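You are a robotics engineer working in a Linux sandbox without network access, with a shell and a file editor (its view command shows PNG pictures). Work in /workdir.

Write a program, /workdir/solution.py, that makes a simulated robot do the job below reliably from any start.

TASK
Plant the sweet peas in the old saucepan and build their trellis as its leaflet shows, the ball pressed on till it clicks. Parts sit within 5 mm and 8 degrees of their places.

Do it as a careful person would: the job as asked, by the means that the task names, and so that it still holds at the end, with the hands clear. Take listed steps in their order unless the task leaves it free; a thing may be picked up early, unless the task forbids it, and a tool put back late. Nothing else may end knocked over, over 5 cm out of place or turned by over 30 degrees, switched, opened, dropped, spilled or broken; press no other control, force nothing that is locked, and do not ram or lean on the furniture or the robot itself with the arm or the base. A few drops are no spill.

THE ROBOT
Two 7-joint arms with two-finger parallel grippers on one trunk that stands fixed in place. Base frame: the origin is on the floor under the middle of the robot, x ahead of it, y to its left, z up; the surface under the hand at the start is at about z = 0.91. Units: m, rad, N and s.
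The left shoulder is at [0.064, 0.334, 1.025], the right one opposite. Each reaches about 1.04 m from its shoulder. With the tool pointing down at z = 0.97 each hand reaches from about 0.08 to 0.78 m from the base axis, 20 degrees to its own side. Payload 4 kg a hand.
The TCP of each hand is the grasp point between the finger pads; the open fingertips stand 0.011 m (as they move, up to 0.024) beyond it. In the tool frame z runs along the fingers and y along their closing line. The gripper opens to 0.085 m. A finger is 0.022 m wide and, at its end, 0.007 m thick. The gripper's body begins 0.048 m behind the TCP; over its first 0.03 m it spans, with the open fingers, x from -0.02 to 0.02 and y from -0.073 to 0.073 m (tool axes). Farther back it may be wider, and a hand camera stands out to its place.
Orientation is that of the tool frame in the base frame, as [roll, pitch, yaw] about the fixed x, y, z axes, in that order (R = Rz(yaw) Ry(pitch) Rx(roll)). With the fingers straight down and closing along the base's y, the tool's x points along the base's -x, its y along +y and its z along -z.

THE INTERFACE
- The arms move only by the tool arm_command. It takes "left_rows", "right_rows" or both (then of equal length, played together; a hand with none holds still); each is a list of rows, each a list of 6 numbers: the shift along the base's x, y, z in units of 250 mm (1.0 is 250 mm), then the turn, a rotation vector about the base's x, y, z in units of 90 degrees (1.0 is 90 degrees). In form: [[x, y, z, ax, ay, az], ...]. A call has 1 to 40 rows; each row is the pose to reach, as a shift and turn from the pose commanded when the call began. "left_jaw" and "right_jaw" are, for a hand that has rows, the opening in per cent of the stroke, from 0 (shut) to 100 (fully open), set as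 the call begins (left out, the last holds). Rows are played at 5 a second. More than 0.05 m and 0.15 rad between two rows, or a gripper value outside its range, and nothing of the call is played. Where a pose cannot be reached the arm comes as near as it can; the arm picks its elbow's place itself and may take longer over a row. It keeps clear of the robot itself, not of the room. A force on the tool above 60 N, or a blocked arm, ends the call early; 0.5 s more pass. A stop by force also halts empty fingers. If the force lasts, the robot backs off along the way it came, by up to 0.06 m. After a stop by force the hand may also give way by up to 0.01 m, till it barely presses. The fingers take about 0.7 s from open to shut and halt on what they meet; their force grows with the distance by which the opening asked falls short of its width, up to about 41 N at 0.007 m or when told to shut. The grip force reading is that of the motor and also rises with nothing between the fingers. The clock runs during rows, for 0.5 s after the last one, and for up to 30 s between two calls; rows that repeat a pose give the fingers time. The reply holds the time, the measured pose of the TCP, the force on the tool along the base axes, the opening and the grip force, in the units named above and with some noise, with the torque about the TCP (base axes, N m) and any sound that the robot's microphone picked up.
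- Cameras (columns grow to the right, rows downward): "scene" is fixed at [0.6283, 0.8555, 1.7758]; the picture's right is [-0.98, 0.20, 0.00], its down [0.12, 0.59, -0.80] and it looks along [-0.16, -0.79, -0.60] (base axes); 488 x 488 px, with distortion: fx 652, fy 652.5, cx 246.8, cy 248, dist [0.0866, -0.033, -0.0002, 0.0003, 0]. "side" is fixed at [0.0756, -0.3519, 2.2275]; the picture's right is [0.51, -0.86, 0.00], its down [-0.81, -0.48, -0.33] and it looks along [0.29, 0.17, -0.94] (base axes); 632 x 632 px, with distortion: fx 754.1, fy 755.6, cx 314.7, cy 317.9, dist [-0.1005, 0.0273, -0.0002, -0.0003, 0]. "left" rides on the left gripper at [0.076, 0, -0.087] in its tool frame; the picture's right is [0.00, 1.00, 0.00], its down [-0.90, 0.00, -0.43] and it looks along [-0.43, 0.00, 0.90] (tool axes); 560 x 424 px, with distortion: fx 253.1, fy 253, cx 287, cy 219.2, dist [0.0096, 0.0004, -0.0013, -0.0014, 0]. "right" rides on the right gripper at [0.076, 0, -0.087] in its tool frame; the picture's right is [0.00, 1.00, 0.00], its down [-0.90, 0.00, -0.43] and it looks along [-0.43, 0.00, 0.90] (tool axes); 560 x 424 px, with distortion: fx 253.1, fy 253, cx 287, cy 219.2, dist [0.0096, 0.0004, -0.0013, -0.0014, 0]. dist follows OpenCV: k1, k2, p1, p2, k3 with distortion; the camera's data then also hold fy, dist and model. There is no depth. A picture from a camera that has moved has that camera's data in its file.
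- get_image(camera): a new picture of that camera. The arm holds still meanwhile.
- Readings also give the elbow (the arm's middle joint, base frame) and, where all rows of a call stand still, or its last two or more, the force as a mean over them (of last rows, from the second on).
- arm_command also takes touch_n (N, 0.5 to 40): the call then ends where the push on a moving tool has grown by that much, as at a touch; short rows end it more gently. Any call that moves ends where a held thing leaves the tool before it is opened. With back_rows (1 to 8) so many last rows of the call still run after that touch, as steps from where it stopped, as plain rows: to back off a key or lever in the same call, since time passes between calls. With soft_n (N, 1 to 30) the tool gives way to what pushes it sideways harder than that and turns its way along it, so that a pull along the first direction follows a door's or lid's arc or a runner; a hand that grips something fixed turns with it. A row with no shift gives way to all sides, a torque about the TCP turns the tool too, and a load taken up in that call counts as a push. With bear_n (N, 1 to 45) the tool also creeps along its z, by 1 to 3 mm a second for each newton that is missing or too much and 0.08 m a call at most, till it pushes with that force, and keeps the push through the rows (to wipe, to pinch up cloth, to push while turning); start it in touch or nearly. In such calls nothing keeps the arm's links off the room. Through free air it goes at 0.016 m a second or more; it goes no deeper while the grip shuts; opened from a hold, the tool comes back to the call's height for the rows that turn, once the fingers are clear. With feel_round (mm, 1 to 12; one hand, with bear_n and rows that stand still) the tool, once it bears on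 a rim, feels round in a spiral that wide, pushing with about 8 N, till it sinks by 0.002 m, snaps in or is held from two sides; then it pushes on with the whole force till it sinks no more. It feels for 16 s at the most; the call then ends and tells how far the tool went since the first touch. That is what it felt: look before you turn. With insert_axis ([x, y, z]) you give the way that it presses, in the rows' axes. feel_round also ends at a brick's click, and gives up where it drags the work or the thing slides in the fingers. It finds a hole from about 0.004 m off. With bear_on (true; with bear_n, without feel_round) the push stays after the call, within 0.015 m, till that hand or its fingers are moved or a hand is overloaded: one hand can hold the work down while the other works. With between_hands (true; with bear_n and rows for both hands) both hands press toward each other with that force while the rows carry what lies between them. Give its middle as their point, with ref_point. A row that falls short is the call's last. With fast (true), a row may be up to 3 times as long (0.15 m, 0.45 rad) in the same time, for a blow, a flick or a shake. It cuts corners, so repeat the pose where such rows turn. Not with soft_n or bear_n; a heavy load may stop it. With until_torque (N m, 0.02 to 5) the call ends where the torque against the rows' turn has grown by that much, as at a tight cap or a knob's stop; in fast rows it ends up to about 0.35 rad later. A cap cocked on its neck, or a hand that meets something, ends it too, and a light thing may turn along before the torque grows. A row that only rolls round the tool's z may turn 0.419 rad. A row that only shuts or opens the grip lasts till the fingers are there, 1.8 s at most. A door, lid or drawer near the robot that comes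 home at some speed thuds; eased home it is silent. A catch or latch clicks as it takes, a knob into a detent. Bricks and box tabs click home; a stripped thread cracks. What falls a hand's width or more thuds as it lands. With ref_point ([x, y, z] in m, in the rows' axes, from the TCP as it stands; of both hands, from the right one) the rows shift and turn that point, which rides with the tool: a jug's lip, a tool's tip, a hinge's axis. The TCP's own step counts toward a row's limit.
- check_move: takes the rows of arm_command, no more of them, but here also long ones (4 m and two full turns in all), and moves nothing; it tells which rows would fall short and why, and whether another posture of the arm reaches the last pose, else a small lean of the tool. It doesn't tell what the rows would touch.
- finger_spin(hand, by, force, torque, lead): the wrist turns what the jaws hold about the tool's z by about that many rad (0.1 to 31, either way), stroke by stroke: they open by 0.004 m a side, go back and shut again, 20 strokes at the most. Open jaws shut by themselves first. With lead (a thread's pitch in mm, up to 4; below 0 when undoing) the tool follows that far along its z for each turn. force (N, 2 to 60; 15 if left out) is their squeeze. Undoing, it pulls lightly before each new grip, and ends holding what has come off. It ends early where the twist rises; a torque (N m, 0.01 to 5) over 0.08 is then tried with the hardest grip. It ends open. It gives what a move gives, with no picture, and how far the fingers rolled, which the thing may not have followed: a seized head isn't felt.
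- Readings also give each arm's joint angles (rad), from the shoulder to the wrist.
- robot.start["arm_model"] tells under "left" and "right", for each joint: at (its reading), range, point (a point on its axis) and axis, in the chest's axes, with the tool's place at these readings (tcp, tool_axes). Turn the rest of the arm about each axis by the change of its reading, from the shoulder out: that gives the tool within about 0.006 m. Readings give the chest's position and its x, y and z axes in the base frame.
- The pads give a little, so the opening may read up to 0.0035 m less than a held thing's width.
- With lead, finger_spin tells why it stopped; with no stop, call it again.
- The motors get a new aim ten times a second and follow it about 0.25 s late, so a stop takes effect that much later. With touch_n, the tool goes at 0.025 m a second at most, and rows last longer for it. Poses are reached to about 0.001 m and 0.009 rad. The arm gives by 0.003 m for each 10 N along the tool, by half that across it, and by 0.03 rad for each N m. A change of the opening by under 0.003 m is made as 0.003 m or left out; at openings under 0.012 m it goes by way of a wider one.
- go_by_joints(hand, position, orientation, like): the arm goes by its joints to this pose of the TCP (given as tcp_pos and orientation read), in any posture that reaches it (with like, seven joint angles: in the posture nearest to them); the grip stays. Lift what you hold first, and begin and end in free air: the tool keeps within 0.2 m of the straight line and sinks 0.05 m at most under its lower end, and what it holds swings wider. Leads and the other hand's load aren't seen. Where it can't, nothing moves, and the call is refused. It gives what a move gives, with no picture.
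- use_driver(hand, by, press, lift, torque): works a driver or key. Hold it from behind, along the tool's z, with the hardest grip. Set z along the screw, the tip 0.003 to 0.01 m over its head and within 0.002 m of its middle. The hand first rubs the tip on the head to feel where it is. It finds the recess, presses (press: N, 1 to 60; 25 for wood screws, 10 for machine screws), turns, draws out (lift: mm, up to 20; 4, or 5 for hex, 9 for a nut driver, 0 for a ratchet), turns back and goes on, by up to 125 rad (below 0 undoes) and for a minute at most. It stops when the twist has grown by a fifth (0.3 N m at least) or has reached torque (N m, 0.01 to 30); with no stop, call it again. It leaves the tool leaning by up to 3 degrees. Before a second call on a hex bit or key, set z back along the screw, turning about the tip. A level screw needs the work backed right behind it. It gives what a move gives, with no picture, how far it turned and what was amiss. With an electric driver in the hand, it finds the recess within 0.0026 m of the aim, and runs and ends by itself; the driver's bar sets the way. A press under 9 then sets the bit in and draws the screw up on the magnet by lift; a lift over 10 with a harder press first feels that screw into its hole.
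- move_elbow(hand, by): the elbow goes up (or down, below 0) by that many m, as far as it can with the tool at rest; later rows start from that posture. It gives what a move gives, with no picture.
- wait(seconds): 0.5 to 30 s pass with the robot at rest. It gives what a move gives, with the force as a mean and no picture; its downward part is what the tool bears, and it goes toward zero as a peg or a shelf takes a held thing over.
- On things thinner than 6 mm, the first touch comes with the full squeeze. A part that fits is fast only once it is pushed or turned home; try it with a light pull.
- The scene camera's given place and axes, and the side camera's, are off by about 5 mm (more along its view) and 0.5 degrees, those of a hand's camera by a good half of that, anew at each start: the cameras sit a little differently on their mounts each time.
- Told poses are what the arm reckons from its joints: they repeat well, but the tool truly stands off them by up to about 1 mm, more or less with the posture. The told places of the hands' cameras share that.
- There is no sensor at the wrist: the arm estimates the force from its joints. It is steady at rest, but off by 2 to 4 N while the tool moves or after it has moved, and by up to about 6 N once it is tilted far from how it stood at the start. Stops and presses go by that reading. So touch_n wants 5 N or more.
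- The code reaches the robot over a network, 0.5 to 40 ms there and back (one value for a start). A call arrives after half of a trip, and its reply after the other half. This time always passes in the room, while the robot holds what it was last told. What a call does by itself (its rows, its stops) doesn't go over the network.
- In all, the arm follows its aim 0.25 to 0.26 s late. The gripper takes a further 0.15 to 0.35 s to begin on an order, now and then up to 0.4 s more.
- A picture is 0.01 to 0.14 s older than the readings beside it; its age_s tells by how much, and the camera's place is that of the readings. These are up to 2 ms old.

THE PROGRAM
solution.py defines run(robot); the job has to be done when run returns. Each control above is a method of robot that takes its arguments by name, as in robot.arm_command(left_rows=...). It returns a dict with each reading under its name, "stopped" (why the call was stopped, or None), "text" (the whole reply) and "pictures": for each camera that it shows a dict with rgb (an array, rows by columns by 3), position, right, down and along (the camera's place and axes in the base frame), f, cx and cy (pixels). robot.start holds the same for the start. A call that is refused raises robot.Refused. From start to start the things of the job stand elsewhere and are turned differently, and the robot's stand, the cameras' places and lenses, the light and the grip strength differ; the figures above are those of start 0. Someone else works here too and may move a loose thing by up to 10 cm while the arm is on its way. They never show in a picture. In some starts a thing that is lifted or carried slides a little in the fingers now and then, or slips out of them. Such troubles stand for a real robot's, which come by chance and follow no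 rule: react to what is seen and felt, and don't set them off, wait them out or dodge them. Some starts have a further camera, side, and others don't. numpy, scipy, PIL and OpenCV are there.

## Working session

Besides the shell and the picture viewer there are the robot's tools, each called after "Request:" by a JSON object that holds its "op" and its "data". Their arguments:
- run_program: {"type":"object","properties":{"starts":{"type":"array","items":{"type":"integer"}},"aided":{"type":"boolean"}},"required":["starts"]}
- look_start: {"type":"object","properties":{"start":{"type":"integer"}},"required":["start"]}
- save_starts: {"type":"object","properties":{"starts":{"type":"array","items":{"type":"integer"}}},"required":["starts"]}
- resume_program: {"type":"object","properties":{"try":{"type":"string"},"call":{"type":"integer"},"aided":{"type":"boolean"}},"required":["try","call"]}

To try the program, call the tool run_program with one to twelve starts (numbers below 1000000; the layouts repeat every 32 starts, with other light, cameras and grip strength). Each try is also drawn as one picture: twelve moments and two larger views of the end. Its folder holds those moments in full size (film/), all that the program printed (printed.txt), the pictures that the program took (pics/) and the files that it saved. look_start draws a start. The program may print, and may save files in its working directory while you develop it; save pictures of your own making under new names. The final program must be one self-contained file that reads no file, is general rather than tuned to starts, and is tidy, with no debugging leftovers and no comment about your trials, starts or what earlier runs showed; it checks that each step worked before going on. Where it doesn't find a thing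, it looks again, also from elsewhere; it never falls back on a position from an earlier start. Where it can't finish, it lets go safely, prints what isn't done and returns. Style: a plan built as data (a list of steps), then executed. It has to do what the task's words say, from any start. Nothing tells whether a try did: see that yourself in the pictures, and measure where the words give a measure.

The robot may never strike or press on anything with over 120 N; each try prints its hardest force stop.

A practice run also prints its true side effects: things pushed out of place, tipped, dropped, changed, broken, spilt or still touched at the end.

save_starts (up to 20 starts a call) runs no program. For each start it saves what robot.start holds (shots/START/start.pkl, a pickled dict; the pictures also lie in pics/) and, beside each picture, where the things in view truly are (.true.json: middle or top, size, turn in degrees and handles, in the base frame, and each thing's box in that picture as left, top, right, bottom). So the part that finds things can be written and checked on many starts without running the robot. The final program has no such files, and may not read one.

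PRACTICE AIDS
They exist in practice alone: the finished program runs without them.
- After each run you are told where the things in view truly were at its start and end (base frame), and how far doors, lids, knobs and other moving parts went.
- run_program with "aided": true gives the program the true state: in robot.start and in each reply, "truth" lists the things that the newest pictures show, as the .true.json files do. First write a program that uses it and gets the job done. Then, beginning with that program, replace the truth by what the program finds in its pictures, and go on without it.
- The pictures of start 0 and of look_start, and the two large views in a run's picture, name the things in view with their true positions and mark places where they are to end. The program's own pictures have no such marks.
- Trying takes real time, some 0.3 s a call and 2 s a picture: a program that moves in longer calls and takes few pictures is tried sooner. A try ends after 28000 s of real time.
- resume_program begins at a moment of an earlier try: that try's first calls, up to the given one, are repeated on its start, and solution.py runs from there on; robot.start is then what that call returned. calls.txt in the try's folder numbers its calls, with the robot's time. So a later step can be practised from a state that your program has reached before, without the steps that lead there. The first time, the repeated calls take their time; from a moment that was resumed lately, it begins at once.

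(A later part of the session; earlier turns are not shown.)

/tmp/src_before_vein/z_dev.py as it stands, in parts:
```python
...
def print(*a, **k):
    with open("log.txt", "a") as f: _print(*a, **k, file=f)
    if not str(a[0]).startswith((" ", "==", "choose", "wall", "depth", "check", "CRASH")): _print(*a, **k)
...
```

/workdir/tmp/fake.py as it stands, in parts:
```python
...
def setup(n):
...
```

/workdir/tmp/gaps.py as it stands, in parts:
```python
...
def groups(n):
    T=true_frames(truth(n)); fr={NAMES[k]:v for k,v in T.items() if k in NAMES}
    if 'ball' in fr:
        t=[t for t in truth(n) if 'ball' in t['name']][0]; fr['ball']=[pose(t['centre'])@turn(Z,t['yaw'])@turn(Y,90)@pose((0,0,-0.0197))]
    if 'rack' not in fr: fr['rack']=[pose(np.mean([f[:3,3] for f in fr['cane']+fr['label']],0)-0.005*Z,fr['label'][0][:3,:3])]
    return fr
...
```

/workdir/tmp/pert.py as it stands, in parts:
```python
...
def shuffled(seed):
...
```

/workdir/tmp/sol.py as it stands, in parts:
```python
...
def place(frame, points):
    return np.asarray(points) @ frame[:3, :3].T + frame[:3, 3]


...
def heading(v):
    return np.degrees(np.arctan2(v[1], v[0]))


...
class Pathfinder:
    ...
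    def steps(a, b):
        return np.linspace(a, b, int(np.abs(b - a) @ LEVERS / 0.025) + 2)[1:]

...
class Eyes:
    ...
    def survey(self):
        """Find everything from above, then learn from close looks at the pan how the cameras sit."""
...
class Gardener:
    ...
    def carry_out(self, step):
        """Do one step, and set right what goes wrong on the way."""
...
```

```bash
cd /workdir; cat src/i_job.py
```

```text
# ---------------------------------------------------------------- the job

OPEN = 0.014              # how much wider than a part the fingers open
THIN = 0.006              # on less than this the fingers shut with their full force, which would shift the rack
LIFT = 0.05
SLIDE = 0.008             # a slide in the fingers that calls for a new plan; leaves do not tell a smaller one
TWIST = np.radians(15)    # a turn in the fingers that calls for one
BACK = pose((0, 0, -0.045))
LABEL_TWISTS = np.diff([0, 0, 5, -5, 10, -10, 0])     # degrees from one try to the next
TRIES, SAME_TROUBLES = 14, 5
# in the order in which they are tried: the leeway, and whether the part is put aside and taken anew
RESORTS = [(0, False), (0.002, False), (0, True), (0.004, False), (0.004, True)]


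@dataclass
class Held:
    part: Thing
    hand: str
    in_tool: np.ndarray
    width: float
    slot: np.ndarray       # where it stood in the rack, if it did
    awkward: bool          # whether it has to be put aside and taken anew
    mishaps: int = 0
    doubts: set = field(default_factory=set)        # what has been given a second look on its way
    dead_ends: list = field(default_factory=list)   # postures to which no way was found


def is_near(route, posture):
    return travel(route, posture).min() < 0.6


class Planner:
    """Chooses hands, grips and ways. A way is its cost and a list of tool poses."""

    def __init__(self, mover, room):
        self.mover, self.room = mover, room
        self.pan, self.rack = room.things[:2]

    def hand_gap(self, tools, at_tool, ignore=()):
        return self.room.gap(carry(along(tools, 0.012), at_tool), ignore).min()

    def exits(self, part, lift):
        """Lists of shifts that free a resting part: straight up or, from under something, to a side first."""
        points = place(part.frame, part.shape.cloud[::2])
        spheres = np.c_[points, np.full((len(points), 2), (0.003, self.room.leeway))]

        def free(shifts):
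            frames = along([pose(shift) for shift in [0.004 * Z] + shifts], 0.004)[1:]
            return self.room.gap(carry(frames, spheres), [part]).min() > 0

        if part.slot is not None or part.frame[2, 3] > TABLE + 0.035 or free([lift * Z]):
            return [[lift * Z]]
        sides = [polar(distance, a, 0.004) for distance, a in product((0.015, 0.04, 0.07), range(0, 360, 30))]
        return [[side, side + lift * Z] for side in sides if free([side, side + lift * Z])][:5] or [[lift * Z]]

    def ways_to_take(self, part, grip, exits):
        """Before the part, at it, and on till it is lifted."""
        opened, shut = hand_spheres(grip.width + OPEN), hand_spheres(grip.width)
        for same in part.alike():
            hold = part.frame @ same @ grip.tool
            if hold[2, 2] > 0.05 or self.room.gap(carry(hold[None], opened)) < 0:
                continue
            for shifts, before in product(exits, (hold @ BACK, shifted(hold, 0.07 * Z))):
                tools = [before, hold] + [shifted(hold, shift) for shift in shifts]
                spare = min(self.hand_gap(tools[:1], opened) - 0.002, self.hand_gap(tools[:2], opened),
                            self.hand_gap(tools[1:], shut, [part]))
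                if spare > 0:
                    yield 150 * max(0.006 - spare, 0), tools
                    break

    def ways_to_put(self, part, in_tool, width, target):
        """High over the target, at its entry, seated, and let go."""
        opened, shut = hand_spheres(width + OPEN / 2), hand_spheres(width)
        for frame in target.entries:
            entry = frame @ inverse(in_tool)
            high, seated = shifted(entry, target.hover * Z), shifted(entry, -target.depth * Z)
            if seated[2, 2] > 0.65 or self.room.gap(carry(seated[None], opened), [part]) < 0:
                continue
            spare = min(self.hand_gap([high], shut, [part]) - 0.002, self.hand_gap([high, seated], shut, [part]))
            stood, part.frame = part.frame, seated @ in_tool
            touching = min(self.hand_gap([seated], opened) - 0.0005, 0)
            for away in (seated @ BACK, shifted(seated, 0.07 * Z)):
                leaving = min(self.hand_gap([away], opened) - 0.002, self.hand_gap([seated, away], opened) - touching)
                if leaving > 0:
                    break
            part.frame = stood
            if min(spare, leaving) > 0:
                yield 150 * max(0.006 - min(spare, leaving), 0), [high, entry, seated, away]

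    def with_routes(self, hand, ways):
        """(cost, tool poses, postures) for each posture in which an arm can go these ways."""
        options = []
        for cost, tools in ways:
            across = max(-SIDES[hand] * place(tools[1], -0.2 * Z)[1], 0)
            options += [(cost + 5 * across + 40 * max(0.03 - room, 0), tools, route)
                        for route, room in zip(*self.mover.routes(hand, tools))]
        return options

    def choose(self, part, target, lift, leeway):
        """The best hand, grip and way of taking a part such that it can be put at a target, or None."""
        self.room.leeway, best = leeway, (np.inf,)
        exits = self.exits(part, lift)
        gentle = [grip for grip in part.grips if grip.width > THIN or part.slot is None]
        for grip in sorted(gentle, key=lambda grip: grip.cost):
            if grip.cost + 0.8 > best[0]:
                break
            takes = list(self.ways_to_take(part, grip, exits))
            puts = list(self.ways_to_put(part, inverse(grip.tool), grip.width, target)) if takes else []
            for hand in HANDS if puts else ():
                first = self.with_routes(hand, takes)
                second = self.with_routes(hand, puts) if first else []
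                ends = np.array([route[0] for _, _, route in second])
                for cost, tools, route in first if second else ():
                    total = grip.cost + cost + 0.25 * travel(route[0], self.mover.posture(hand)) \
                        + np.min([option[0] for option in second] + 0.5 * travel(ends, route[-1])) \
                        + sum(1 + 2 * is_near(route, end) for used, end in part.dead_ends if used == hand)
                    best = min(best, (total, hand, grip, tools, route), key=lambda option: option[0])
        return best[1:] or None

    def way_to_put(self, held, targets):
        """The best tool poses and postures for putting the held part at the first target that it can reach."""
        leeways = [leeway for leeway in LEEWAYS if leeway >= self.room.leeway]
        for target, self.room.leeway in ((target, leeway) for target in targets for leeway in leeways):
            options = self.with_routes(held.hand, self.ways_to_put(held.part, held.in_tool, held.width, target))
            if options:
                here = self.mover.posture(held.hand)
                costs = [cost + 0.5 * travel(route[0], here) + sum(2 * is_near(route, end) for end in held.dead_ends)
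                         for cost, _, route in options]
                return options[np.argmin(costs)][1:]
        held.awkward = True
        raise NoRoom(f"the {held.part.name} cannot be put there as it is held")

    def in_pan(self, step, part):
        """The step's seat as a target."""
        entry, low = step.entry_pose(self.pan), step.mates[0] is self.pan
        return Target([entry @ same for same in part.alike()], step.entry - max(step.drop, 0), 0.06 if low else 0.035)

    def open_rests(self, part):
        """The ways in which a part can rest at the most open spot of the table."""
        room = self.room
        spots = np.array(list(product(np.arange(max(0.28, room.back - 0.33), room.back - 0.13, 0.01),
                                      np.arange(room.wall + 0.14, room.wall + 0.66, 0.01))))
        others = np.vstack([place(t.frame, t.shape.sparse) for t in room.things
                            if t is not part and t.frame is not None])
        spot = spots[cKDTree(others[:, :2]).query(spots)[0].argmax()]
        frames = [turn(Z, yaw) @ rest for rest in (part.rests[1:] if part.shape in (CANE, LABEL) else part.rests[:1])
                  for yaw in range(0, 360 if rest[2, 2] < 0.9 else max(part.period, 1), 20)]
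        return [shifted(frame, (*spot - place(frame, part.shape.middle)[:2], 0)) for frame in frames]

    @staticmethod
    def on_table(part, rests, leans=(np.eye(4),)):
        """These resting poses as a target; the part may arrive with a lean that it loses when let go."""
        entries = []
        for rest, same, lean in product(rests, part.alike(30), leans):
            frame = rest @ same @ lean
            foot = np.r_[place(frame, part.shape.middle)[:2], place(frame, part.shape.cloud)[:, 2].min()]
            entries.append(shifted(frame, (*place(rest, part.shape.middle)[:2], TABLE) - foot))
        return Target(entries, 0.0, 0.06)

    def is_handy(self, part, rest, step):
        """Whether a part that rests like this can be taken straight to the step's seat."""
        stood, part.frame = part.frame, rest
        choice = self.choose(part, self.in_pan(step, part), LIFT, 0)
        part.frame = stood
        return choice is not None

    def asides(self, held, step):
        """Targets where the held part can wait (for a step, if one is given), the best first."""
        part, closing = held.part, held.in_tool[1, :3]
        if held.slot is not None:
            entry = self.rack.frame @ held.slot @ pose(SLOT_DEPTH * Z)
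            yield Target([entry @ same for same in part.alike()], SLOT_DEPTH, 0.02)
        anyhow = self.open_rests(part)
        handy = [rest for rest in anyhow if step and self.is_handy(part, rest, step)]
        for lean, rests in product((0, 15, 30, 45, 60, 90), (handy, anyhow)):
            yield self.on_table(part, rests, [turn(closing, degrees) for degrees in {lean, -lean}])


class Gardener:
    """Carries out the steps."""

    def __init__(self, robot):
        self.room = Room()
        self.room.things, self.steps = make_plan()
        self.pan = self.room.things[0]
        self.mover = Mover(robot, self.room)
        self.eyes = Eyes(self.mover, self.room)
        self.planner = Planner(self.mover, self.room)
        self.held = None

    def choose(self, step):
        """The part for a step and how to take it; also whether it has to be put aside and taken anew."""
        planner = self.planner
        parts = sorted((part for part in step.parts if not part.placed),
                       key=lambda part: np.linalg.norm((part.frame - self.pan.frame)[:2, 3]))
        for (leeway, aside), part in product(RESORTS, parts):
            target = planner.on_table(part, planner.open_rests(part)) if aside else planner.in_pan(step, part)
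            to_entry = (step.entry_pose(self.pan) - part.frame)[:3, 3]
            stuck = np.linalg.norm(to_entry[:2]) < 0.015
            lift = max(LIFT + 0.015 * (part.shape is CANE), stuck * (to_entry[2] + 0.01))
            choice = planner.choose(part, target, lift, leeway)
            if choice:
                return (part, aside, *choice)
        if parts[0].shape is LABEL:        # it has its writing on both faces, so it may be turned round if need be
            parts[0].period = 180
        self.eyes.find_again(parts[0], [], fallen=True)
        raise Trouble(f"no grip fits the {parts[0].name}")

    def take(self, step):
        """Pick up a part for this step."""
        mover = self.mover
        for _ in range(5):
            part, aside, hand, grip, tools, route = self.choose(step)
            mover.jaw(hand, grip.width + OPEN)
            try:
                mover.go(hand, route)
            except NoRoom:
                part.dead_ends.append((hand, route[0]))
                raise
            expected, views = part.frame, [mover.view(hand)]
            if not self.eyes.confirm(part, views, 0.0015):
                print(f"The {part.name} is not where it was; looking for it.")
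                self.eyes.find_again(part, views + [mover.view(other(hand))])
                continue
            change = difference(tools[1], part.frame @ inverse(expected) @ tools[1])
            if np.linalg.norm(change[:3]) < 0.005:
                break
        else:
            raise Trouble(f"the {part.name} does not stay where it is seen")
        before, hold, *way_out = (shifted(tool, change[:3]) for tool in tools)
        mover.line(hand, before)
        may_wedge = part.shape is LABEL and part.frame[2, 2] > 0.9       # a full squeeze twists it in its slot
        asked = grip.width - (0.0015 if may_wedge else 0.008 if part.shape is SEEDLING else grip.width)
        arrived = mover.feel(hand, hold, 0.025, 8) < 0.002
        if arrived:
            mover.jaw(hand, asked)
        if abs(mover.width(hand) - grip.width) > 0.004 or mover.width(hand) < asked + 0.0006:
            mover.jaw(hand, grip.width + OPEN)
            mover.line(hand, before)
            if part.frame[2, 3] < TABLE + 0.035:
                self.eyes.find_again(part, [mover.view(hand)], fallen=True)
            raise Trouble(f"the fingers did not {'close on' if arrived else 'get to'} the {part.name}")
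        self.held = Held(part, hand, inverse(hold) @ part.frame, mover.width(hand), None if aside else part.slot, aside)
        mover.take_load(hand, load_spheres(part.shape, self.held.in_tool))
        part.frame = part.slot = None
        for tool in way_out:
            mover.line(hand, tool, speed=0.04)
        if may_wedge:
            mover.jaw(hand, 0)

    def observe(self, points, elevation, route):
        """Bring the other hand's camera to where it sees these points across the view of the holding hand's camera."""
        hand = self.held.hand
        own = heading(place(self.mover.tool(hand), CAMERA) - np.reshape(points, (-1, 3)).mean(0))

        def dislike(azimuth, above):
            return abs(above - elevation) / 20 + 3 * np.cos(np.radians(azimuth - own)) ** 2

        self.mover.jaw(other(hand), STROKE)
        try:
            self.mover.aim_camera(other(hand), points, 0.24, dislike, np.vstack(self.mover.bulk(hand, route)))
        except NoRoom:
            print("The second camera finds no good place; going on with what it sees.")

    def pads(self):
        return self.mover.tool(self.held.hand) @ pose((fingertip(self.held.width) - 0.006) * Z)

    def measure(self, mates=(), half_hidden=False):
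        """Find the held part and its mates in new pictures; returns its pose in the tool and if they were seen."""
        held, views = self.held, [self.mover.view(hand) for hand in HANDS]
        tool = self.mover.tool(held.hand)
        self.eyes.heed(views, *mates)
        part = in_fingers(held.part.shape, tool @ held.in_tool, self.pads())
        for view in views if part.shape is LABEL else ():
            view.free *= view.uncovered(np.array([[*place(part.frame, 0.1 * Z), 0.018]]))    # its top is in shadow
        if not half_hidden:
            part = self.eyes.find_in_fingers(part.shape, self.pads(), part.frame, views)
        leaning = 0.002 if self.pan in mates else 0.015
        guesses = [Guess(mate.looks, mate.frame, (0.002, 0.002, 0.0005, leaning, leaning, 0.02)) for mate in mates]
        fit(guesses, views)
        fit([part] + guesses, views, FINE)
        seen = [(mate, guess) for mate, guess in zip(mates, guesses) if guess.quality > 0.25]
        missed = any(guess.quality < 0.15 and max(guess.count) > 40 for guess in guesses)
        for mate, guess in seen:
            mate.frame = guess.frame
        vague = part.shape is SEEDLING and part.shape.moves(tool @ held.in_tool, part.frame) < SLIDE
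        in_tool = held.in_tool if vague or part.quality < 0.25 else inverse(tool) @ part.frame
        return in_tool, bool(seen) and not missed

    def check_grip(self, mates=()):
        """Measure, and plan anew if the part has slid in the fingers or its mates are not where they were."""
        (in_tool, seen), held = self.measure(mates), self.held
        tool, shape = self.mover.tool(held.hand), held.part.shape
        before, after = tool @ held.in_tool, tool @ in_tool
        held.in_tool, self.mover.loads[held.hand] = in_tool, load_spheres(shape, in_tool)
        if shape.moves(before, after) > SLIDE or np.linalg.norm(difference(before, after)[3:]) > TWIST:
            sunk = (place(before, shape.sparse) - place(after, shape.sparse))[:, 2].max()
            self.mover.rise(held.hand, tool[2, 3] + sunk)
            raise Moved(f"the {held.part.name} has slid in the fingers")
        if mates and not seen and "pan" not in held.doubts:
            held.doubts.add("pan")
            self.eyes.check_pan(other(held.hand))
            raise Moved("the saucepan needed another look")

    def glance(self):
        """On the way, see with the holding hand's camera if the part is in place; if in doubt, fetch the other."""
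        held, shape = self.held, self.held.part.shape
        if "grip" in held.doubts or "white" in shape.inner:
            return
        guess = in_fingers(shape, self.mover.tool(held.hand) @ held.in_tool, self.pads())
        fit([guess], [self.mover.view(held.hand)])
        if guess.quality < 0.35:
            held.doubts.add("grip")
            self.observe(place(guess.frame, shape.middle), 20, self.mover.posture(held.hand)[None])
            self.check_grip()
            raise Moved(f"the {held.part.name} needed another look")

    def carry(self, targets):
        """Bring the held part over a target, with an eye on the grip; returns the way down and the arm's route."""
        held = self.held
        tools, route = self.planner.way_to_put(held, targets)
        try:
            self.mover.go(held.hand, route, lookout=self.glance)
        except NoRoom:
            held.awkward |= bool(held.dead_ends)
            held.dead_ends.append(route[0])
            held.part.dead_ends.append((held.hand, self.mover.posture(held.hand)))
            raise
        return tools, route

    def aim(self, step, height):
        """The tool's pose that brings the held part, with the least turn, to this height above its entry."""
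        held = self.held
        entry, now = step.entry_pose(self.pan), self.mover.tool(held.hand) @ held.in_tool
        same = max(held.part.alike(1), key=lambda same: np.trace(now[:3, :3].T @ (entry @ same)[:3, :3]))
        return shifted(entry @ same @ inverse(held.in_tool), height * Z)

    def line_up(self, step):
        """Hold the part just above its entry, and correct that till the cameras agree."""
        for _ in range(4):
            self.mover.line(self.held.hand, self.aim(step, 0.01), speed=0.05)
            self.check_grip(step.mates)
            if np.linalg.norm(difference(self.mover.tool(self.held.hand), self.aim(step, 0.01))[:2]) < 0.0012:
                break

    def insert(self, step):
        """Lower the part onto its seat; where it catches, look again and try a little turned or to the side."""
        mover, hand = self.mover, self.held.hand
        mover.snapped = False
        twists = LABEL_TWISTS if self.held.part.shape is LABEL else (0, 0)
        nudges = [polar(step.nudge, a) for a in (90, 270, 0, 180)]
        for degrees, nudge in [(degrees, np.zeros(3)) for degrees in twists] + [(0, nudge) for nudge in nudges]:
            self.held.in_tool = self.held.in_tool @ turn(Z, degrees)
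            self.line_up(step)
            above, inside, seated = (shifted(self.aim(step, height), nudge)
                                     for height in (0.004, -0.007, step.drop - step.entry))
            mover.line(hand, above, speed=0.02)
            if mover.feel(hand, inside, 0.006) < 0.003:
                if step.snaps:
                    self.press(seated)
                else:
                    mover.feel(hand, seated, 0.02)
            if step.snaps and mover.snapped:
                return
            in_tool, _ = self.measure(step.mates, half_hidden=step.mates[0] is self.pan)
            if not step.snaps and self.is_seated(step, self.held.part, mover.tool(hand) @ in_tool):
                self.held.in_tool = in_tool
                return
            height = (mover.tool(hand) - self.aim(step, -step.entry))[2, 3]
            mover.line(hand, shifted(mover.tool(hand), (step.entry + 0.004 - height) * Z), speed=0.02)
        raise Trouble(f"the {self.held.part.name} does not go into its place")

    def is_seated(self, step, part, frame):
        seat, middle = shifted(step.entry_pose(self.pan), -step.entry * Z), pose(part.shape.middle[2] * Z)
        misses = [difference(seat @ same @ middle, frame @ middle) for same in part.alike(2)]
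        miss = min(misses, key=lambda miss: np.linalg.norm(miss[3:]))
        blur = 0.004 * (part.shape is SEEDLING)       # leaves tell a place only roughly
        return np.linalg.norm(miss[:3]) < 0.005 + blur and np.linalg.norm(miss[3:]) < np.radians(8)

    def press(self, seated):
        """Press the held part on, harder each time till it snaps, and ease off again."""
        mover, hand = self.mover, self.held.hand
        for force in (18, 24, 30):
            goal = shifted(seated, -0.0009 * force * Z)
            if not mover.snapped and not mover.line(hand, goal, speed=0.008, touch_n=force):
                mover.line(hand, shifted(mover.tool(hand), (mover.tool(hand) - goal)[:3, 3]), speed=0.02)

    def let_go(self, away):
        """Open the fingers and draw them back by this much."""
        mover, held = self.mover, self.held
        mover.line(held.hand, shifted(mover.tool(held.hand), 0.001 * Z), speed=0.005)
        held.part.frame, self.held = mover.tool(held.hand) @ held.in_tool, None
        mover.take_load(held.hand, NO_LOAD)
        mover.jaw(held.hand, held.width + OPEN / 2)
        goal = shifted(mover.tool(held.hand), away)
        if mover.feel(held.hand, goal, 0.025, 8) > 0.01:
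            mover.jaw(held.hand, held.width + 2 * OPEN)
            mover.feel(held.hand, goal, 0.025, 8)

    def put(self, step):
        """Bring the held part to its seat and leave it there."""
        (_, _, seated, away), route = self.carry([self.planner.in_pan(step, self.held.part)])
        meetings = [polar(CIRCLE, a) for a in CANE_ANGLES] if len(step.mates) == 3 else [0 * Z]
        points = place(step.entry_pose(self.pan), meetings)
        self.observe(np.vstack([points, points + 0.015 * Z]), step.watch_from, route)
        self.check_grip(step.mates)
        self.insert(step)
        self.let_go((away - seated)[:3, 3])

    def put_aside(self, step=None):
        """Set the held part down, so that it can be taken anew."""
        mover, held = self.mover, self.held
        (_, entry, seated, away), _ = self.carry(self.planner.asides(held, step))
        mover.line(held.hand, shifted(entry, 0.015 * Z), speed=0.05)
        if mover.feel(held.hand, shifted(seated, -0.002 * Z), 0.015) > 0.015:
            mover.line(held.hand, shifted(entry, 0.03 * Z), speed=0.05)
            held.slot = None
            raise Trouble(f"the {held.part.name} met something as it was put aside")
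        self.let_go((away - seated)[:3, 3])

    def put_down(self):
        """Lower the held part onto whatever is under it, and let go."""
        hand = self.held.hand
        if len(self.mover.loads[hand]):
            lowest = place(self.mover.tool(hand) @ self.held.in_tool, self.held.part.shape.cloud)[:, 2].min()
            self.mover.feel(hand, shifted(self.mover.tool(hand), (TABLE - lowest) * Z), 0.025)
        self.let_go(0.05 * Z)

    def holds_faces(self):
        """When a grip has given way: whether the label has only turned, so that the fingers now hold its faces."""
        mover, held = self.mover, self.held
        if held.part.shape is not LABEL or held.width < THIN:
            return False
        mover.jaw(held.hand, 0)
        if not 0.003 < mover.width(held.hand) < THIN:
            return False
        held.in_tool = held.in_tool @ turn(Z, (heading(held.in_tool[1, :3]) + 90) % 180 - 90)
        held.width, held.part.period = mover.width(held.hand), 180
        mover.take_load(held.hand, load_spheres(LABEL, held.in_tool))
        return True

    def check(self, step, part, hand):
        """See where a part that has left a hand has come to rest; tells whether that is its seat."""
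        seat = shifted(step.entry_pose(self.pan), -step.entry * Z)
        if np.linalg.norm((part.frame - seat)[:2, 3]) < 0.02:
            same = max(part.alike(1), key=lambda same: np.trace(part.frame[:3, :3].T @ (seat @ same)[:3, :3]))
            if self.eyes.find_at(part, [seat @ same, part.frame]):
                part.placed = self.is_seated(step, part, part.frame)
                if part.placed and part.shape is SEEDLING:
                    self.pan.looks = SMALL_MARKS
                return part.placed
        self.eyes.find_again(part, [self.mover.view(hand)], fallen=True)
        return False

    def attempt(self, step):
        """Take a part, unless one is held, and put it in its seat or aside; tells whether the step is done."""
        self.eyes.find_missing(self.held and self.held.part)
        try:
            if not self.held:
                self.take(step)
            held = self.held
            if held.awkward:
                self.put_aside(step)
            else:
                self.put(step)
        except Slipped:
            held = self.held
            if self.holds_faces():
                raise Moved("the label has turned in the fingers") from None
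            print(f"The {held.part.name} has slipped out of the fingers.")
            self.let_go(np.zeros(3))
        return self.check(step, held.part, held.hand)

    def carry_out(self, step):
        """Do one step, and set right what goes wrong on the way."""
        troubles = []
        for _ in range(TRIES):
            try:
                if self.attempt(step):
                    return
            except Moved as news:
                print(f"Step '{step.name}': {news}.")
            except Trouble as trouble:
                print(f"Step '{step.name}': {trouble}.")
                troubles.append(str(trouble))
                if troubles.count(str(trouble)) == SAME_TROUBLES:
                    break
                if self.held:
                    self.held.mishaps += 1
                    self.held.awkward |= self.held.mishaps > 1 and self.held.part.shape is not LABEL
        raise Trouble(f"step '{step.name}' keeps failing")

    def clear_away(self):
        """Set down what is still held, and take both hands away from the work."""
        setting_down = [self.put_aside, self.put_aside, self.put_down]
        for action in setting_down + [partial(self.mover.park, hand) for hand in HANDS]:
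            try:
                if self.held or action not in setting_down:
                    action()
            except Trouble as trouble:
                print(f"While clearing away: {trouble}.")

    def work(self):
        left = list(self.steps)
        try:
            self.eyes.survey()
            while left:
                self.carry_out(left[0])
                left.pop(0)
        except Trouble as trouble:
            print(f"Giving up: {trouble}.")
        self.clear_away()
        print("Not done: " + "; ".join(step.name for step in left) + "." if left else "All steps are done.")


def run(robot):
    Gardener(robot).work()
```

```bash
cd /workdir/tmp; cat > p112.py <<'E'
from pert import *
F,G=shuffled(112)
G.eyes.survey()
R=G.room
pan,rack=R.things[:2]
print('wall',R.wall,'back',R.back)
for t in R.things:
    if t.frame is not None:
        p=place(t.frame,t.shape.sparse)
        print(t.name, np.round(t.frame[:3,3],3), round(heading(t.frame[:3,0])), 'wallgap',round(p[:,1].min()-R.wall,3),'backgap',round(R.back-p[:,0].max(),3))
E
python p112.py; cat ../src/g_plan.py
```

```text
wall -0.497 back 0.6650000000000001
saucepan [ 0.494 -0.101  0.91 ] 6 wallgap 0.304 backgap 0.08
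rack [ 0.493 -0.362  0.91 ] 26 wallgap 0.028 backgap 0.093
cane 1 [ 0.46  -0.295  0.915] 27 wallgap 0.192 backgap 0.194
cane 2 [ 0.482 -0.34   0.915] 27 wallgap 0.147 backgap 0.172
cane 3 [ 0.505 -0.385  0.915] 27 wallgap 0.102 backgap 0.149
label [ 0.526 -0.43   0.915] 26 wallgap 0.059 backgap 0.133
blue hoop [0.56  0.115 0.91 ] 34 wallgap 0.536 backgap 0.038
white hoop [ 0.33  -0.347  0.91 ] -59 wallgap 0.082 backgap 0.268
dome [0.32  0.121 0.91 ] 6 wallgap 0.55 backgap 0.272
ball [ 0.297 -0.248  0.925] -176 wallgap 0.233 backgap 0.368
seedling 1 [0.304 0.004 0.91 ] -42 wallgap 0.483 backgap 0.343
seedling 2 [ 0.348 -0.112  0.91 ] 22 wallgap 0.366 backgap 0.299
seedling 3 [ 0.354 -0.179  0.91 ] 14 wallgap 0.299 backgap 0.293


# ---------------------------------------------------------------- the plan

@dataclass
class Grip:
    """A way to hold a part: the tool's pose in the part's frame, the opening, and how little it is liked."""
    tool: np.ndarray
    width: float
    cost: float


def pinch(point, width, depth, cost, azimuth, tilt, camera_above, roll=0):
    """The grip whose fingertips reach that deep beyond a point of the part."""
    tool = pose(point) @ pointing(azimuth, tilt, camera_above) @ turn(Z, roll)
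    return Grip(tool @ pose((0, 0, depth - fingertip(width))), width, cost)


def seedling_grips():
    """By the leaves, best from straight above."""
    return [pinch((0, 0, 0.05), 0.038, 0.012, 0, 0, 0, False)] \
        + [pinch((0, 0, 0.052), 0.038, 0.007, tilt / 15, 0, tilt, above)
           for tilt, above in product((25, 50, 70), (0, 1))]


def label_grips():
    """By its edges, near the top; where it lies flat, with the fingers' corners; on an edge, by its faces."""
    grips = [pinch((0, 0, 0.083), 0.016, depth, abs(tilt - 45) / 40 + abs(askew) / 15 + above + (depth < 0.005) / 2,
                   askew, tilt, above)
             for depth, askew, tilt, above in product((0.007, 0.003), range(-35, 16, 5), range(26, 75, 6), (0, 1))]
    for height, tilt, above in product((0.088, 0.078, 0.055, 0.03), (45, 55, 65, 75, 90, 110), (0, 1)):
        corner = place(turn(Y, -tilt), 0.011 * X)
        point = (0.0016 - abs(corner[0]), 0, height - corner[2])
        cost = 7 + abs(tilt - 75) / 20 + above - 10 * height
        grips += [pinch(point, 0.016, 0, cost, 0, tilt, above),
                  pinch((0, 0, height), 0.0044, 0, cost + 2, 90, tilt, above)]
    return grips


def cane_grips():
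    """From a side, between the beads."""
    return [pinch((0, 0, 0.183), 0.008, depth, abs(tilt - 55) / 20 + 0.5 * above + (depth < 0.01), 0, tilt, above)
            for depth, tilt, above in product((0.011, 0.004), (45, 60, 75), (0, 1))]


def hoop_grips(sleeve):
    """By a sleeve, or else by the ring between two sleeves; the fingers close along a radius."""
    grips = [pinch(polar(CIRCLE, 0, 0.0125), sleeve, 0.003, abs(tilt - 50) / 20 + 0.3 * (not above), way, tilt, above)
             for way, tilt, above in product((90, -90), (30, 40, 50, 60, 68), (0, 1))]
    for a, way, tilt, above in product((30, 60, 90), (90, -90), (0, 20, 40), (0, 1)):
        point = polar(CIRCLE, a, 0.004 + 0.009 * np.sin(np.radians(tilt)))
        grips.append(pinch(point, 0.007, 0, 1.0, a + way, tilt, above))
    return grips


def dome_grips():
    """By a leg, from outside."""
    return [pinch(dome_leg(0, 55), 0.007, 0.01, abs(tilt - 45) / 20, 180, tilt, above)
            for tilt, above in product((30, 45, 60), (0, 1))]


def ball_grips():
    """Across its neck's line; the last ones serve to move it out of a tight spot."""
    grips = [pinch((0, 0, BALL_NECK), 0.03, depth, abs(tilt - 60) / 30 + abs(roll) / 30 + (depth < 0.008),
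                   0, tilt, above, roll)
             for depth, tilt, above, roll in product((0.008, 0.004), (45, 60, 75, 88), (0, 1), (0, -25, 25))]
    return grips + [pinch((0, 0, BALL_NECK), 0.03, 0.008, 3, 0, 90, 0)] \
        + [pinch((0, 0, 0.02), 0.0395, 0.008, 3, 0, 90, 0, roll) for roll in (-90, 90)]


def standing(height=0.0):
    return pose((0, 0, TABLE + height))


def lying(height, middle, tilt=90, roll=0):
    return standing(height) @ turn(Y, tilt) @ turn(Z, roll) @ pose((0, 0, -middle))


@dataclass(eq=False)
class Thing:
    name: str
    shape: Shape
    period: int            # degrees after which it is the same again; 0 if it is round
    rests: list            # how it is laid out, then how else it can come to rest
    grips: list = ()
    looks: Shape = None    # what the cameras look for, if not its shape
    frame: np.ndarray = None
    slot: np.ndarray = None    # its pose in the rack's frame, while it stands there
    placed: bool = False
    dead_ends: list = field(default_factory=list)   # (hand, posture) with no way to it, or none onward with it

    def __post_init__(self):
        self.looks = self.looks or self.shape

    def alike(self, spacing=15):
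        """The turns about its axis that leave it the same."""
        return [turn(Z, a) for a in range(0, 360, self.period or spacing)]


@dataclass
class Step:
    """Put one of the parts at its seat in the pan's frame; it meets its mates at the height of entry above that."""
    name: str
    parts: list
    mates: list
    seat: np.ndarray
    entry: float
    drop: float = -0.002   # the fingers let go that far above the seat; below 0, they feel for it
    nudge: float = 0.0012  # how far to a side it is tried where it catches
    snaps: bool = False
    watch_from: int = 40   # the elevation of the second camera (degrees)

    def entry_pose(self, pan):
        """Where the part has to be as it meets its mates."""
        nominal = pan.frame @ shifted(self.seat, self.entry * Z)
        if len(self.mates) == 3:
            tips = np.array([place(cane.frame, CANE_LENGTH * Z) for cane in self.mates])
            spokes = place(inverse(nominal), tips) - place(inverse(nominal), tips.mean(0))
            yaw = np.mean([(heading(spoke) + 60) % 120 - 60 for spoke in spokes])
            return pose(tips.mean(0), nominal[:3, :3]) @ turn(Z, yaw)
        return nominal if self.mates[0] is pan else self.mates[0].frame @ pose(PEG_TOP * Z)


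@dataclass
class Target:
    """Poses in which a part may arrive, how deep it sinks from there, and how high above them it is brought."""
    entries: list
    depth: float
    hover: float


def make_plan():
    """The things on the table, and the leaflet's steps."""
    pan = Thing("saucepan", PAN, 360, [standing()], looks=ALL_MARKS)
    rack = Thing("rack", RACK, 180, [standing()])
    seedlings = [Thing(f"seedling {n}", SEEDLING, 0, [standing(), lying(0.0165, 0.036, 88)], seedling_grips())
                 for n in (1, 2, 3)]
    label = Thing("label", LABEL, 360, [standing(0.005), lying(0.008, 0.047, roll=90), lying(0.0022, 0.047)],
                  label_grips())
    canes = [Thing(f"cane {n}", CANE, 0, [standing(0.005), lying(0.011, LOW_BEAD, 87)], cane_grips())
             for n in (1, 2, 3)]
    blue = Thing("blue hoop", BLUE_HOOP, 120, [standing()], hoop_grips(0.0244))
    white = Thing("white hoop", WHITE_HOOP, 120, [standing()], hoop_grips(0.0186))
    top = Thing("dome", DOME, 120, [standing()], dome_grips())
    ball = Thing("ball", BALL, 0, [lying(BALL_RADIUS, BALL_NECK), standing()], ball_grips())

    feet = SOIL - FERRULE_DEPTH
    dome_seat = feet + CANE_LENGTH - SOCKET_DEPTH
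    steps = [
        *(Step(f"plant seedling {n}", seedlings, [pan], pose(hole - HOLE_DEPTH * Z), HOLE_DEPTH,
               drop=0.002, nudge=0.003) for n, hole in enumerate(HOLES, 1)),
        Step("stand the label in its slot", [label], [pan], pose(SLOT - SLOT_DEPTH * Z), SLOT_DEPTH),
        *(Step(f"stand cane {n} in its ferrule", canes, [pan], pose(ferrule - FERRULE_DEPTH * Z), FERRULE_DEPTH,
               nudge=0.002) for n, ferrule in enumerate(FERRULES, 1)),
        Step("slide on the blue hoop", [blue], canes, pose((feet + LOW_BEAD) * Z), CANE_LENGTH - LOW_BEAD,
             watch_from=20),
        Step("slide on the white hoop", [white], canes, pose((feet + HIGH_BEAD) * Z), CANE_LENGTH - HIGH_BEAD,
             watch_from=50),
        Step("set the dome on the canes", [top], canes, pose(dome_seat * Z), SOCKET_DEPTH, watch_from=20),
        Step("press on the ball", [ball], [top], pose((dome_seat + PEG_FOOT) * Z), PEG_TOP - PEG_FOOT,
             snaps=True, watch_from=20),
    ]
    return [pan, rack, *canes, label, blue, white, top, ball, *seedlings], steps
```

```bash
cd /workdir/tmp; cat > p112.py <<'E'
from pert import *
sol.print=lambda *a:print('   ',*a)
F,G=shuffled(112)
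G.eyes.survey()
G.eyes.find_again=lambda *a,**k:None
for st in G.steps[:4]:
    G.carry_out(st); print(f'{st.name:30s}',*G.log); G.log.clear()
E
time python p112.py; cat > rk.py <<'E'
from gaps import *
for n in range(28):
    F,G=setup(n); fr=groups(n); R=G.room
    r=fr['rack'][0]; l=fr['label'][0]; p=fr['saucepan'][0]
    print(n, 'rack yaw',round(heading(r[:3,0])), 'label wall',round(l[1,3]-R.wall,3),'back',round(R.back-l[0,3],3),'lab yaw',round(heading(l[:3,0])),'pan yaw',round(heading(p[:3,0])))
E
python rk.py
```

```text
plant seedling 1               [right aside 0 lee 0 w 0.038 tilt 0 cost 0.0]
plant seedling 2               [right aside 0 lee 0 w 0.038 tilt 0 cost 0.0]
plant seedling 3               [right aside 0 lee 0 w 0.038 tilt 0 cost 0.0]
    Step 'stand the label in its slot': no grip fits the label.
stand the label in its slot    [right aside 0 lee 0 w 0.016 tilt 26 cost 0.5]
0 rack yaw 12 label wall 0.059 back 0.178 lab yaw 12 pan yaw 5
1 rack yaw 3 label wall 0.055 back 0.143 lab yaw 3 pan yaw -1
2 rack yaw 0 label wall 0.072 back 0.13 lab yaw 0 pan yaw -2
3 rack yaw 21 label wall 0.083 back 0.109 lab yaw 21 pan yaw 0
4 rack yaw -23 label wall 0.089 back 0.15 lab yaw -23 pan yaw 0
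5 rack yaw -7 label wall 0.082 back 0.131 lab yaw -7 pan yaw 0
6 rack yaw -4 label wall 0.075 back 0.139 lab yaw -4 pan yaw 2
7 rack yaw -12 label wall 0.068 back 0.133 lab yaw -12 pan yaw 0
8 rack yaw 4 label wall 0.094 back 0.112 lab yaw 4 pan yaw 0
9 rack yaw 8 label wall 0.079 back 0.126 lab yaw 8 pan yaw -3
10 rack yaw -12 label wall 0.079 back 0.138 lab yaw -12 pan yaw 0
11 rack yaw 0 label wall 0.118 back 0.067 lab yaw 0 pan yaw 0
12 rack yaw -20 label wall 0.115 back 0.144 lab yaw -20 pan yaw 0
13 rack yaw -10 label wall 0.088 back 0.145 lab yaw -10 pan yaw 0
14 rack yaw -3 label wall 0.066 back 0.193 lab yaw -3 pan yaw 0
15 rack yaw -31 label wall 0.083 back 0.139 lab yaw -31 pan yaw -1
16 rack yaw 2 label wall 0.087 back 0.148 lab yaw 2 pan yaw 0
17 rack yaw -5 label wall 0.088 back 0.09 lab yaw -5 pan yaw 2
18 rack yaw -1 label wall 0.09 back 0.145 lab yaw -1 pan yaw 0
19 rack yaw -18 label wall 0.093 back 0.141 lab yaw -18 pan yaw 2
20 rack yaw 9 label wall 0.101 back 0.13 lab yaw 9 pan yaw 0
21 rack yaw -9 label wall 0.063 back 0.201 lab yaw -9 pan yaw 0
22 rack yaw -12 label wall 0.066 back 0.185 lab yaw -12 pan yaw 0
23 rack yaw -17 label wall 0.065 back 0.188 lab yaw -17 pan yaw 1
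24 rack yaw 0 label wall 0.104 back 0.155 lab yaw 0 pan yaw 1
25 rack yaw 8 label wall 0.084 back 0.112 lab yaw 8 pan yaw -6
26 rack yaw 7 label wall 0.089 back 0.123 lab yaw 7 pan yaw 0
27 rack yaw -24 label wall 0.126 back 0.151 lab yaw -24 pan yaw 0
real	0m47.704s
user	0m33.487s
sys	0m0.093s
```

```bash
cd /workdir; grep -v "^[0-9 ]*[.]* *\(img\|call\)" runs/053_start416/printed.txt | cut -c1-200 | head -40; echo; cut -c1-200 runs/053_start289/printed.txt | head -40; cat src/h_eyes.py
```

```text
Step 'stand the label in its slot': the label has turned in the fingers.
Step 'stand the label in its slot': the saucepan needed another look.
Step 'stand the label in its slot': the label cannot be put there as it is held.
The label has slipped out of the fingers.
The white hoop is not where it was; looking for it.
All steps are done.

Step 'stand the label in its slot': the label has turned in the fingers.
Step 'stand the label in its slot': the saucepan is not found again.
Step 'stand the label in its slot': the label has slid in the fingers.
All steps are done.


# ---------------------------------------------------------------- finding things

TOP = ((0.2, 0.75), (-0.68, 0.3))        # the part of the table that is searched
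# hand, the middle of what it looks at, and the camera's azimuth and elevation as seen from there
SURVEY = [("left", (0.45, 0.0), 170, 70), ("right", (0.45, -0.38), 170, 70),
          ("left", (0.58, -0.15), 90, 70), ("right", (0.58, -0.38), 110, 70),
          ("left", (0.36, -0.2), 90, 55), ("right", (0.4, -0.45), 130, 70),
          ("left", (0.55, -0.35), 70, 55), ("left", (0.5, 0.1), 120, 70)]
# the directions from which each camera looks at the pan to learn how it sits
CALIBRATION = {"left": [(180, 70), (120, 40), (75, 55), (200, 40)],
               "right": [(180, 70), (200, 40), (255, 55), (150, 45)]}
# how a fallen label lies when one end rests on a hoop
PROPPED = [lying(0.0022 + 0.047 * np.radians(abs(lean)), 0.047, 90 + lean) for lean in (-14, -10, -7, 7, 10, 14)]


def near_to(azimuth, elevation):
    """A dislike of camera directions that grows with their distance from this one."""
    return lambda a, e: (abs((a - azimuth + 180) % 360 - 180) * np.cos(np.radians(elevation)) + abs(e - elevation)) / 10


def nearer_hand(frame):
    return HANDS[bool(frame[1, 3] < -0.12)]


def around(frame, reach):
    return [(max(low, middle - reach), min(high, middle + reach)) for middle, (low, high) in zip(frame[:2, 3], TOP)]


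def in_fingers(shape, frame, pads):
    """A guess for a part between two pads. A label held by its edges shows little of its turn, so that is kept."""
    if shape is LABEL and abs(pads[:3, 1] @ frame[:3, 0]) < 0.9:
        return Guess(shape, frame, (0.004, 0.002, 0.004, 0.03, 0.08, 0.0005), pose(pads[:3, 3], frame[:3, :3]))
    return Guess(shape, frame, (0.004, 0.001, 0.004, 0.02, 0.08, 0.04), pads)


class Eyes:
    """Keeps the places of the things up to date."""

    def __init__(self, mover, room):
        self.mover, self.room = mover, room
        self.pan, self.rack = room.things[:2]

    def heed(self, views, *but):
        for view in views:
            view.heed([thing for thing in self.room.things
                       if thing.frame is not None and (thing not in but or thing.shape is PAN)])

    @staticmethod
    def resting(thing, frame, doubt=0.01):
        """A guess for a thing that rests on something level."""
        leaning = {CANE: 0.02, LABEL: 0.01, BALL: 0.15}.get(thing.shape, 0.002)
        turning = 0.03 if thing.shape is LABEL and frame[2, 2] > 0.9 else 0.3
        looks = TOPPLED_SEEDLING if thing.shape is SEEDLING and frame[2, 2] < 0.9 else thing.looks
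        return Guess(looks, frame, (doubt, doubt, 0.0001, leaning, leaning, turning))

    def find(self, thing, views, area, fallen=False, ignore=(), least_score=0.25):
        """Search an area for a thing; tells whether it was found."""
        self.heed(views, thing, *ignore)
        if thing.shape is LABEL:       # the white borders of the table look much like it
            xs = self.room.back - np.array([[TABLE_DEPTH - 0.02, TABLE_DEPTH - 0.05], [0.05, 0.02]])
            area = np.clip(area[0], *xs), np.maximum(area[1], self.room.wall + np.array([0.02, 0.05]))
        mark = np.vstack([corners for _, corners in thing.looks.pieces]).mean(0)
        twins = [place(t.frame, mark) for t in self.room.things
                 if t.shape is thing.shape and t is not thing and t.frame is not None]
        guesses = []
        for rest in thing.rests[:None if fallen else 1]:
            upright = rest[2, 2] > 0.9
            yaws = range(-60, 60, 5) if upright and thing.period in (120, 360) else \
                [0] if upright and not thing.period else range(0, 180 if upright else 360, 10)
            for score, frame in search(self.resting(thing, rest).shape, [rest], yaws, views, area):
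                guess = self.resting(thing, frame)
                if score > least_score:
                    fit([guess], views)
                    taken = any(np.linalg.norm((place(guess.frame, mark) - twin)[:2]) < 0.025 for twin in twins)
                    if guess.quality > 0.5 and not taken:
                        guesses.append((score * guess.share, guess.frame))
        if guesses:
            thing.frame = max(guesses, key=lambda guess: guess[0])[1]
            self.find_turn(thing, views, 0)
        return bool(guesses)

    @staticmethod
    def writing_lead(frame, views):
        """How much more writing (dark between light margins) the upper half of a lying label bears than the lower."""
        heights = np.linspace(0.007, LABEL_LENGTH - 0.007, 40)
        lead, total = 0, 1
        for view in views:
            facing = unit(place(inverse(frame), view.frame[:3, 3]))[0]
            face = [[(0.0022 * np.sign(facing), y, z) for z in heights] for y in (-0.0055, 0.0055, -0.0015, 0.0015)]
            uv, depth = view.project(place(frame, face))
            white, shown = sample(view.colour("white"), uv), view.shows(uv, depth).min(0)
            weights = shown * shown[::-1] * (0.2 * facing / depth.mean()) ** 2
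            lead += (weights * (white[:2] - white[2:]).sum(0)) @ np.sign(heights - LABEL_LENGTH / 2)
            total += weights.sum() / 2
        return lead / total

    def find_turn(self, thing, views, margin):
        """Some things look much alike in other turns, so try those too; a new one has to win by a margin."""
        def take_best(frames, reaches, lead):
            guesses = [self.resting(thing, frame) for frame in [thing.frame] + frames]
            for guess in guesses:
                fit([guess], views, reaches)
            thing.frame = max(guesses, key=lambda guess: guess.share + lead * (guess is guesses[0])).frame

        if thing.shape in (BLUE_HOOP, WHITE_HOOP, BALL):
            centre = pose(place(thing.frame, BALL_NECK * Z * (thing.shape is BALL)))
            take_best([centre @ turn(Z, a) @ inverse(centre) @ thing.frame
                       for a in np.linspace(0, thing.period or 360, 16, endpoint=False)[1:]], FINE, margin)
        if thing.shape is LABEL and thing.frame[2, 2] < 0.5:
            thing.period = 180         # once it has fallen, there is no telling its front from its back
            centre = pose((*place(thing.frame, LABEL.middle)[:2], 0)) @ turn(Z, heading(thing.frame[:3, 2]))
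            for rests, lead in ((thing.rests[1:], margin), (PROPPED, 0.08)):
                take_best([centre @ pose(slide * X) @ rest
                           for rest, slide in product(rests, np.linspace(-0.02, 0.02, 5))], COARSE, lead)
            if self.writing_lead(thing.frame, views) < -margin:
                thing.frame = thing.frame @ pose(LABEL_LENGTH * Z) @ turn(X, 180)

    @staticmethod
    def find_in_fingers(shape, pads, frame, views):
        """The best guess for a held part, which may have slid between the pads and turned about its own axis."""
        def merit(guess):
            """The farther a guess is from where the part was, the better it has to fit."""
            return guess.share - min(1.5 * shape.moves(frame, guess.frame), 0.15) - 0.01 * (guess is not still)

        def best_of(so_far, frames):
            guesses = [in_fingers(shape, candidate, pads) for candidate in frames]
            for guess in guesses:
                fit([guess], views)
            return max([so_far] + [guess for guess in guesses if guess.quality > 0.45], key=merit)

        still = in_fingers(shape, frame, pads)
        fit([still], views, FINE)
        best = best_of(still, [shifted(frame, -depth * Z) for depth in (0, 0.006, 0.012, 0.018, 0.024)])
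        if shape is not SEEDLING:
            best = best_of(best, search_fingers(shape, pads, frame, views))
        if shape in (BLUE_HOOP, WHITE_HOOP, LABEL):
            turned = best_of(best, [best.frame @ turn(Z, degrees) for degrees in range(-30, 31, 6) if degrees])
            if shape is not LABEL or turned.share > best.share + 0.12:
                best = turned
        return best

    def find_racked(self, thing, views, fallen):
        """Find a cane or the label in the rack; tells whether it is there."""
        if self.rack.frame is None or thing.shape not in (CANE, LABEL):
            return False
        self.heed(views, thing)
        self.rack.frame = self.rack.frame @ turn(Z, 180 * (self.rack.frame[0, 0] < 0))
        free = [slot for slot in RACK_SLOTS if all(t.slot is not slot for t in self.room.things)]
        guesses = [self.resting(thing, self.rack.frame @ slot, 0.004) for slot in free]
        for guess in guesses:
            fit([guess], views)
        best = max(range(len(free)), key=lambda k: guesses[k].share)     # one view along the row would fit any slot
        if guesses[best].share > (0.45 if fallen else 0.1 if len(free) == 1 else 0.3):
            thing.frame, thing.slot = guesses[best].frame, free[best]
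        return thing.slot is not None

    def confirm(self, thing, views, doubt=0.01):
        """Refine a thing's place if it is still about where it was. What stands in the rack counts as one thing."""
        racked = [t for t in self.room.things if t.slot is not None]
        if thing in racked or (thing is self.rack and racked):
            self.heed(views, *racked)
            shape = Shape(pieces_of((t.shape, t.slot) for t in racked))
            doubts = (doubt, doubt, 0.0001, 0.003, 0.003, 10 * doubt)
            guess = Guess(shape, self.rack.frame, doubts, pose(thing.frame[:3, 3]))
            thing = self.rack
        else:
            self.heed(views, thing)
            guess = self.resting(thing, thing.frame, doubt)
        fit([guess], views)
        if guess.quality > 0.4:
            self.move(thing, guess.frame)
            self.find_turn(thing, views, 0.08)
        return guess.quality > 0.4

    def move(self, thing, frame):
        """Note a thing's new place; what stands in it goes along."""
        for part in self.room.things:
            if thing is self.rack and part.slot is not None:
                part.frame = frame @ part.slot
            if thing is self.pan and part.placed:
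                part.frame = frame @ inverse(thing.frame) @ part.frame
        thing.frame = frame

    def look_round(self, things, views=(), least=0, fallen=False):
        """Look from one place after another till all these things are found."""
        views = list(views)
        for count, (hand, target, azimuth, elevation) in enumerate(SURVEY, 1):
            views += self.mover.watch(hand, (*target, TABLE + 0.05), 0.4, near_to(azimuth, elevation), self.room.things)
            if views and count >= least and all([self.spot(thing, views, TOP, fallen) for thing in things]):
                return views
            missing = [thing for thing in things if thing.frame is None]
            if self.rack in things and any(thing.shape in (CANE, LABEL) for thing in missing):
                for thing in things:
                    if thing.shape in (RACK, CANE, LABEL):
                        thing.frame = thing.slot = None
        raise Trouble("not found: " + ", ".join(thing.name for thing in missing))

    def look_at(self, frame, distance, ignore, elevation=70):
        """A view of the table at this place, if a free hand can get there."""
        direction = near_to(170, elevation) if elevation > 60 else near_to(90, elevation)
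        return self.mover.watch(nearer_hand(frame), (*frame[:2, 3], TABLE + 0.04), distance, direction, ignore)

    def spot(self, thing, views, area, fallen):
        """Whether a thing's place is known, or can be told from these views."""
        if thing.frame is not None or self.find_racked(thing, views, fallen):
            return True
        if thing.shape is LABEL:
            return fallen and self.find_fallen_label(thing, views, area)
        return self.find(thing, views, area, fallen)

    def find_fallen_label(self, label, views, area):
        """Streaks in the table can look like it, so a close look at a face has to agree; that joins the views."""
        def agree(some):
            guess = self.resting(label, label.frame)
            fit([guess], some)
            return guess.share > 0.5 or sum(guess.count) < 40

        for _ in range(3):
            if not self.find(label, views, area, fallen=True) or not agree(views):
                break
            flat = abs(label.frame[2, 0]) > 0.9
            sides = [near_to(heading(way * label.frame[:3, int(flat)]), 55 if flat else 30) for way in (1, -1)]
            close = self.mover.watch(nearer_hand(label.frame), place(label.frame, LABEL.middle), 0.22,
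                                     lambda a, e: min(side(a, e) for side in sides), [label])
            views += close
            self.heed(views, label)
            self.find_turn(label, views, 0)
            if agree(close):
                return True
        label.frame = None
        return False

    def find_again(self, thing, views, fallen=False):
        """Find a thing that is not where it was: near there first, then anywhere."""
        lost = [thing]
        if thing.slot is not None:
            lost = [self.rack] + [t for t in self.room.things if t.slot is not None]
        elif thing.shape is LABEL:     # all views have to agree on it, so none from while it may have been moving
            views, fallen = [], True
        stood = lost[0].frame
        for hand in HANDS:
            if np.linalg.norm((self.mover.tool(hand) - stood)[:2, 3]) < 0.3:
                self.mover.rise(hand, TABLE + max(t.shape.high[2] for t in lost) + 0.08)
        views = views + self.look_at(stood, 0.36, lost)
        if fallen:
            views += self.look_at(stood, 0.3, lost, 40)
        for t in lost:
            t.frame = t.slot = None
        if not all([self.spot(t, views, around(stood, 0.15), fallen) for t in lost]):
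            views = self.look_round(lost, views, fallen=True)
        self.confirm(thing, views)

    def check_pan(self, hand):
        """Find the pan again with this hand's camera, as one thing with what stands in it."""
        pan, planted, views = self.pan, [thing for thing in self.room.things if thing.placed], []
        pieces = pieces_of((t.shape, inverse(pan.frame) @ t.frame) for t in planted if t.shape is not SEEDLING)
        whole = Thing(pan.name, Shape(pan.looks.pieces + pieces), pan.period, pan.rests)
        for azimuth in (90, 170, 130):
            views += self.mover.watch(hand, place(pan.frame, whole.shape.middle), 0.32,
                                      near_to(SIDES[hand] * azimuth, 50), planted)
            if len(views) > 1 and self.find(whole, views, around(pan.frame, 0.13), ignore=planted, least_score=0):
                return self.move(pan, whole.frame)
        raise Trouble("the saucepan is not found again")

    def find_at(self, part, frames):
        """Find a part close to one of these poses, if need be with a look from elsewhere; tells whether it is there."""
        views = [self.mover.view(hand) for hand in HANDS]
        for azimuth in (150, 210, None):
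            self.heed(views, part)
            guesses = [Guess(part.looks, frame, (0.003, 0.003, 0.004, 0.04, 0.04, 0.02)) for frame in frames]
            for guess in guesses:
                fit([guess], views)
            best = max(guesses, key=lambda guess: guess.share + 0.05 * (guess is guesses[0]))
            agreed = sorted(best.shares)[-2] > 0.25 if azimuth else best.share > 0.3    # one view may show a twin
            if best.quality > 0.45 and agreed:
                part.frame = best.frame
                return True
            if azimuth:
                views += self.mover.watch(HANDS[azimuth > 180], place(frames[0], part.shape.middle), 0.26,
                                          near_to(azimuth, 40), [part])
        return False

    def find_missing(self, but):
        missing = [thing for thing in self.room.things if thing.frame is None and thing is not but]
        if missing:
            self.look_round(missing, fallen=True)

    def survey(self):
        """Find everything from above, then learn from close looks at the pan how the cameras sit."""
        mover, room = self.mover, self.room
        views = [mover.view(hand) for hand in HANDS]
        with suppress(Trouble):
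            room.measure(views)
        for hand in HANDS:
            mover.rise_clear(hand)
        views = self.look_round(room.things, views, least=2)
        room.floor = TABLE
        for hand, directions in CALIBRATION.items():
            for direction in directions:
                views += mover.watch(hand, place(self.pan.frame, FERRULES), 0.24, near_to(*direction))
        sharp = [thing for thing in room.things if thing.shape in (PAN, BLUE_HOOP, WHITE_HOOP, DOME)]
        self.heed(views, *sharp)
        mover.mounts = fit([self.resting(thing, thing.frame) for thing in sharp], views, calibrate=True)
        for view in views:
            view.frame = view.told @ mover.mounts[view.hand]
        room.measure(views)
        ball = next(thing for thing in room.things if thing.shape is BALL)
        views += self.look_at(ball.frame, 0.25, [ball])
        for thing in room.things:
            if thing.slot is None:
                self.confirm(thing, views)
```

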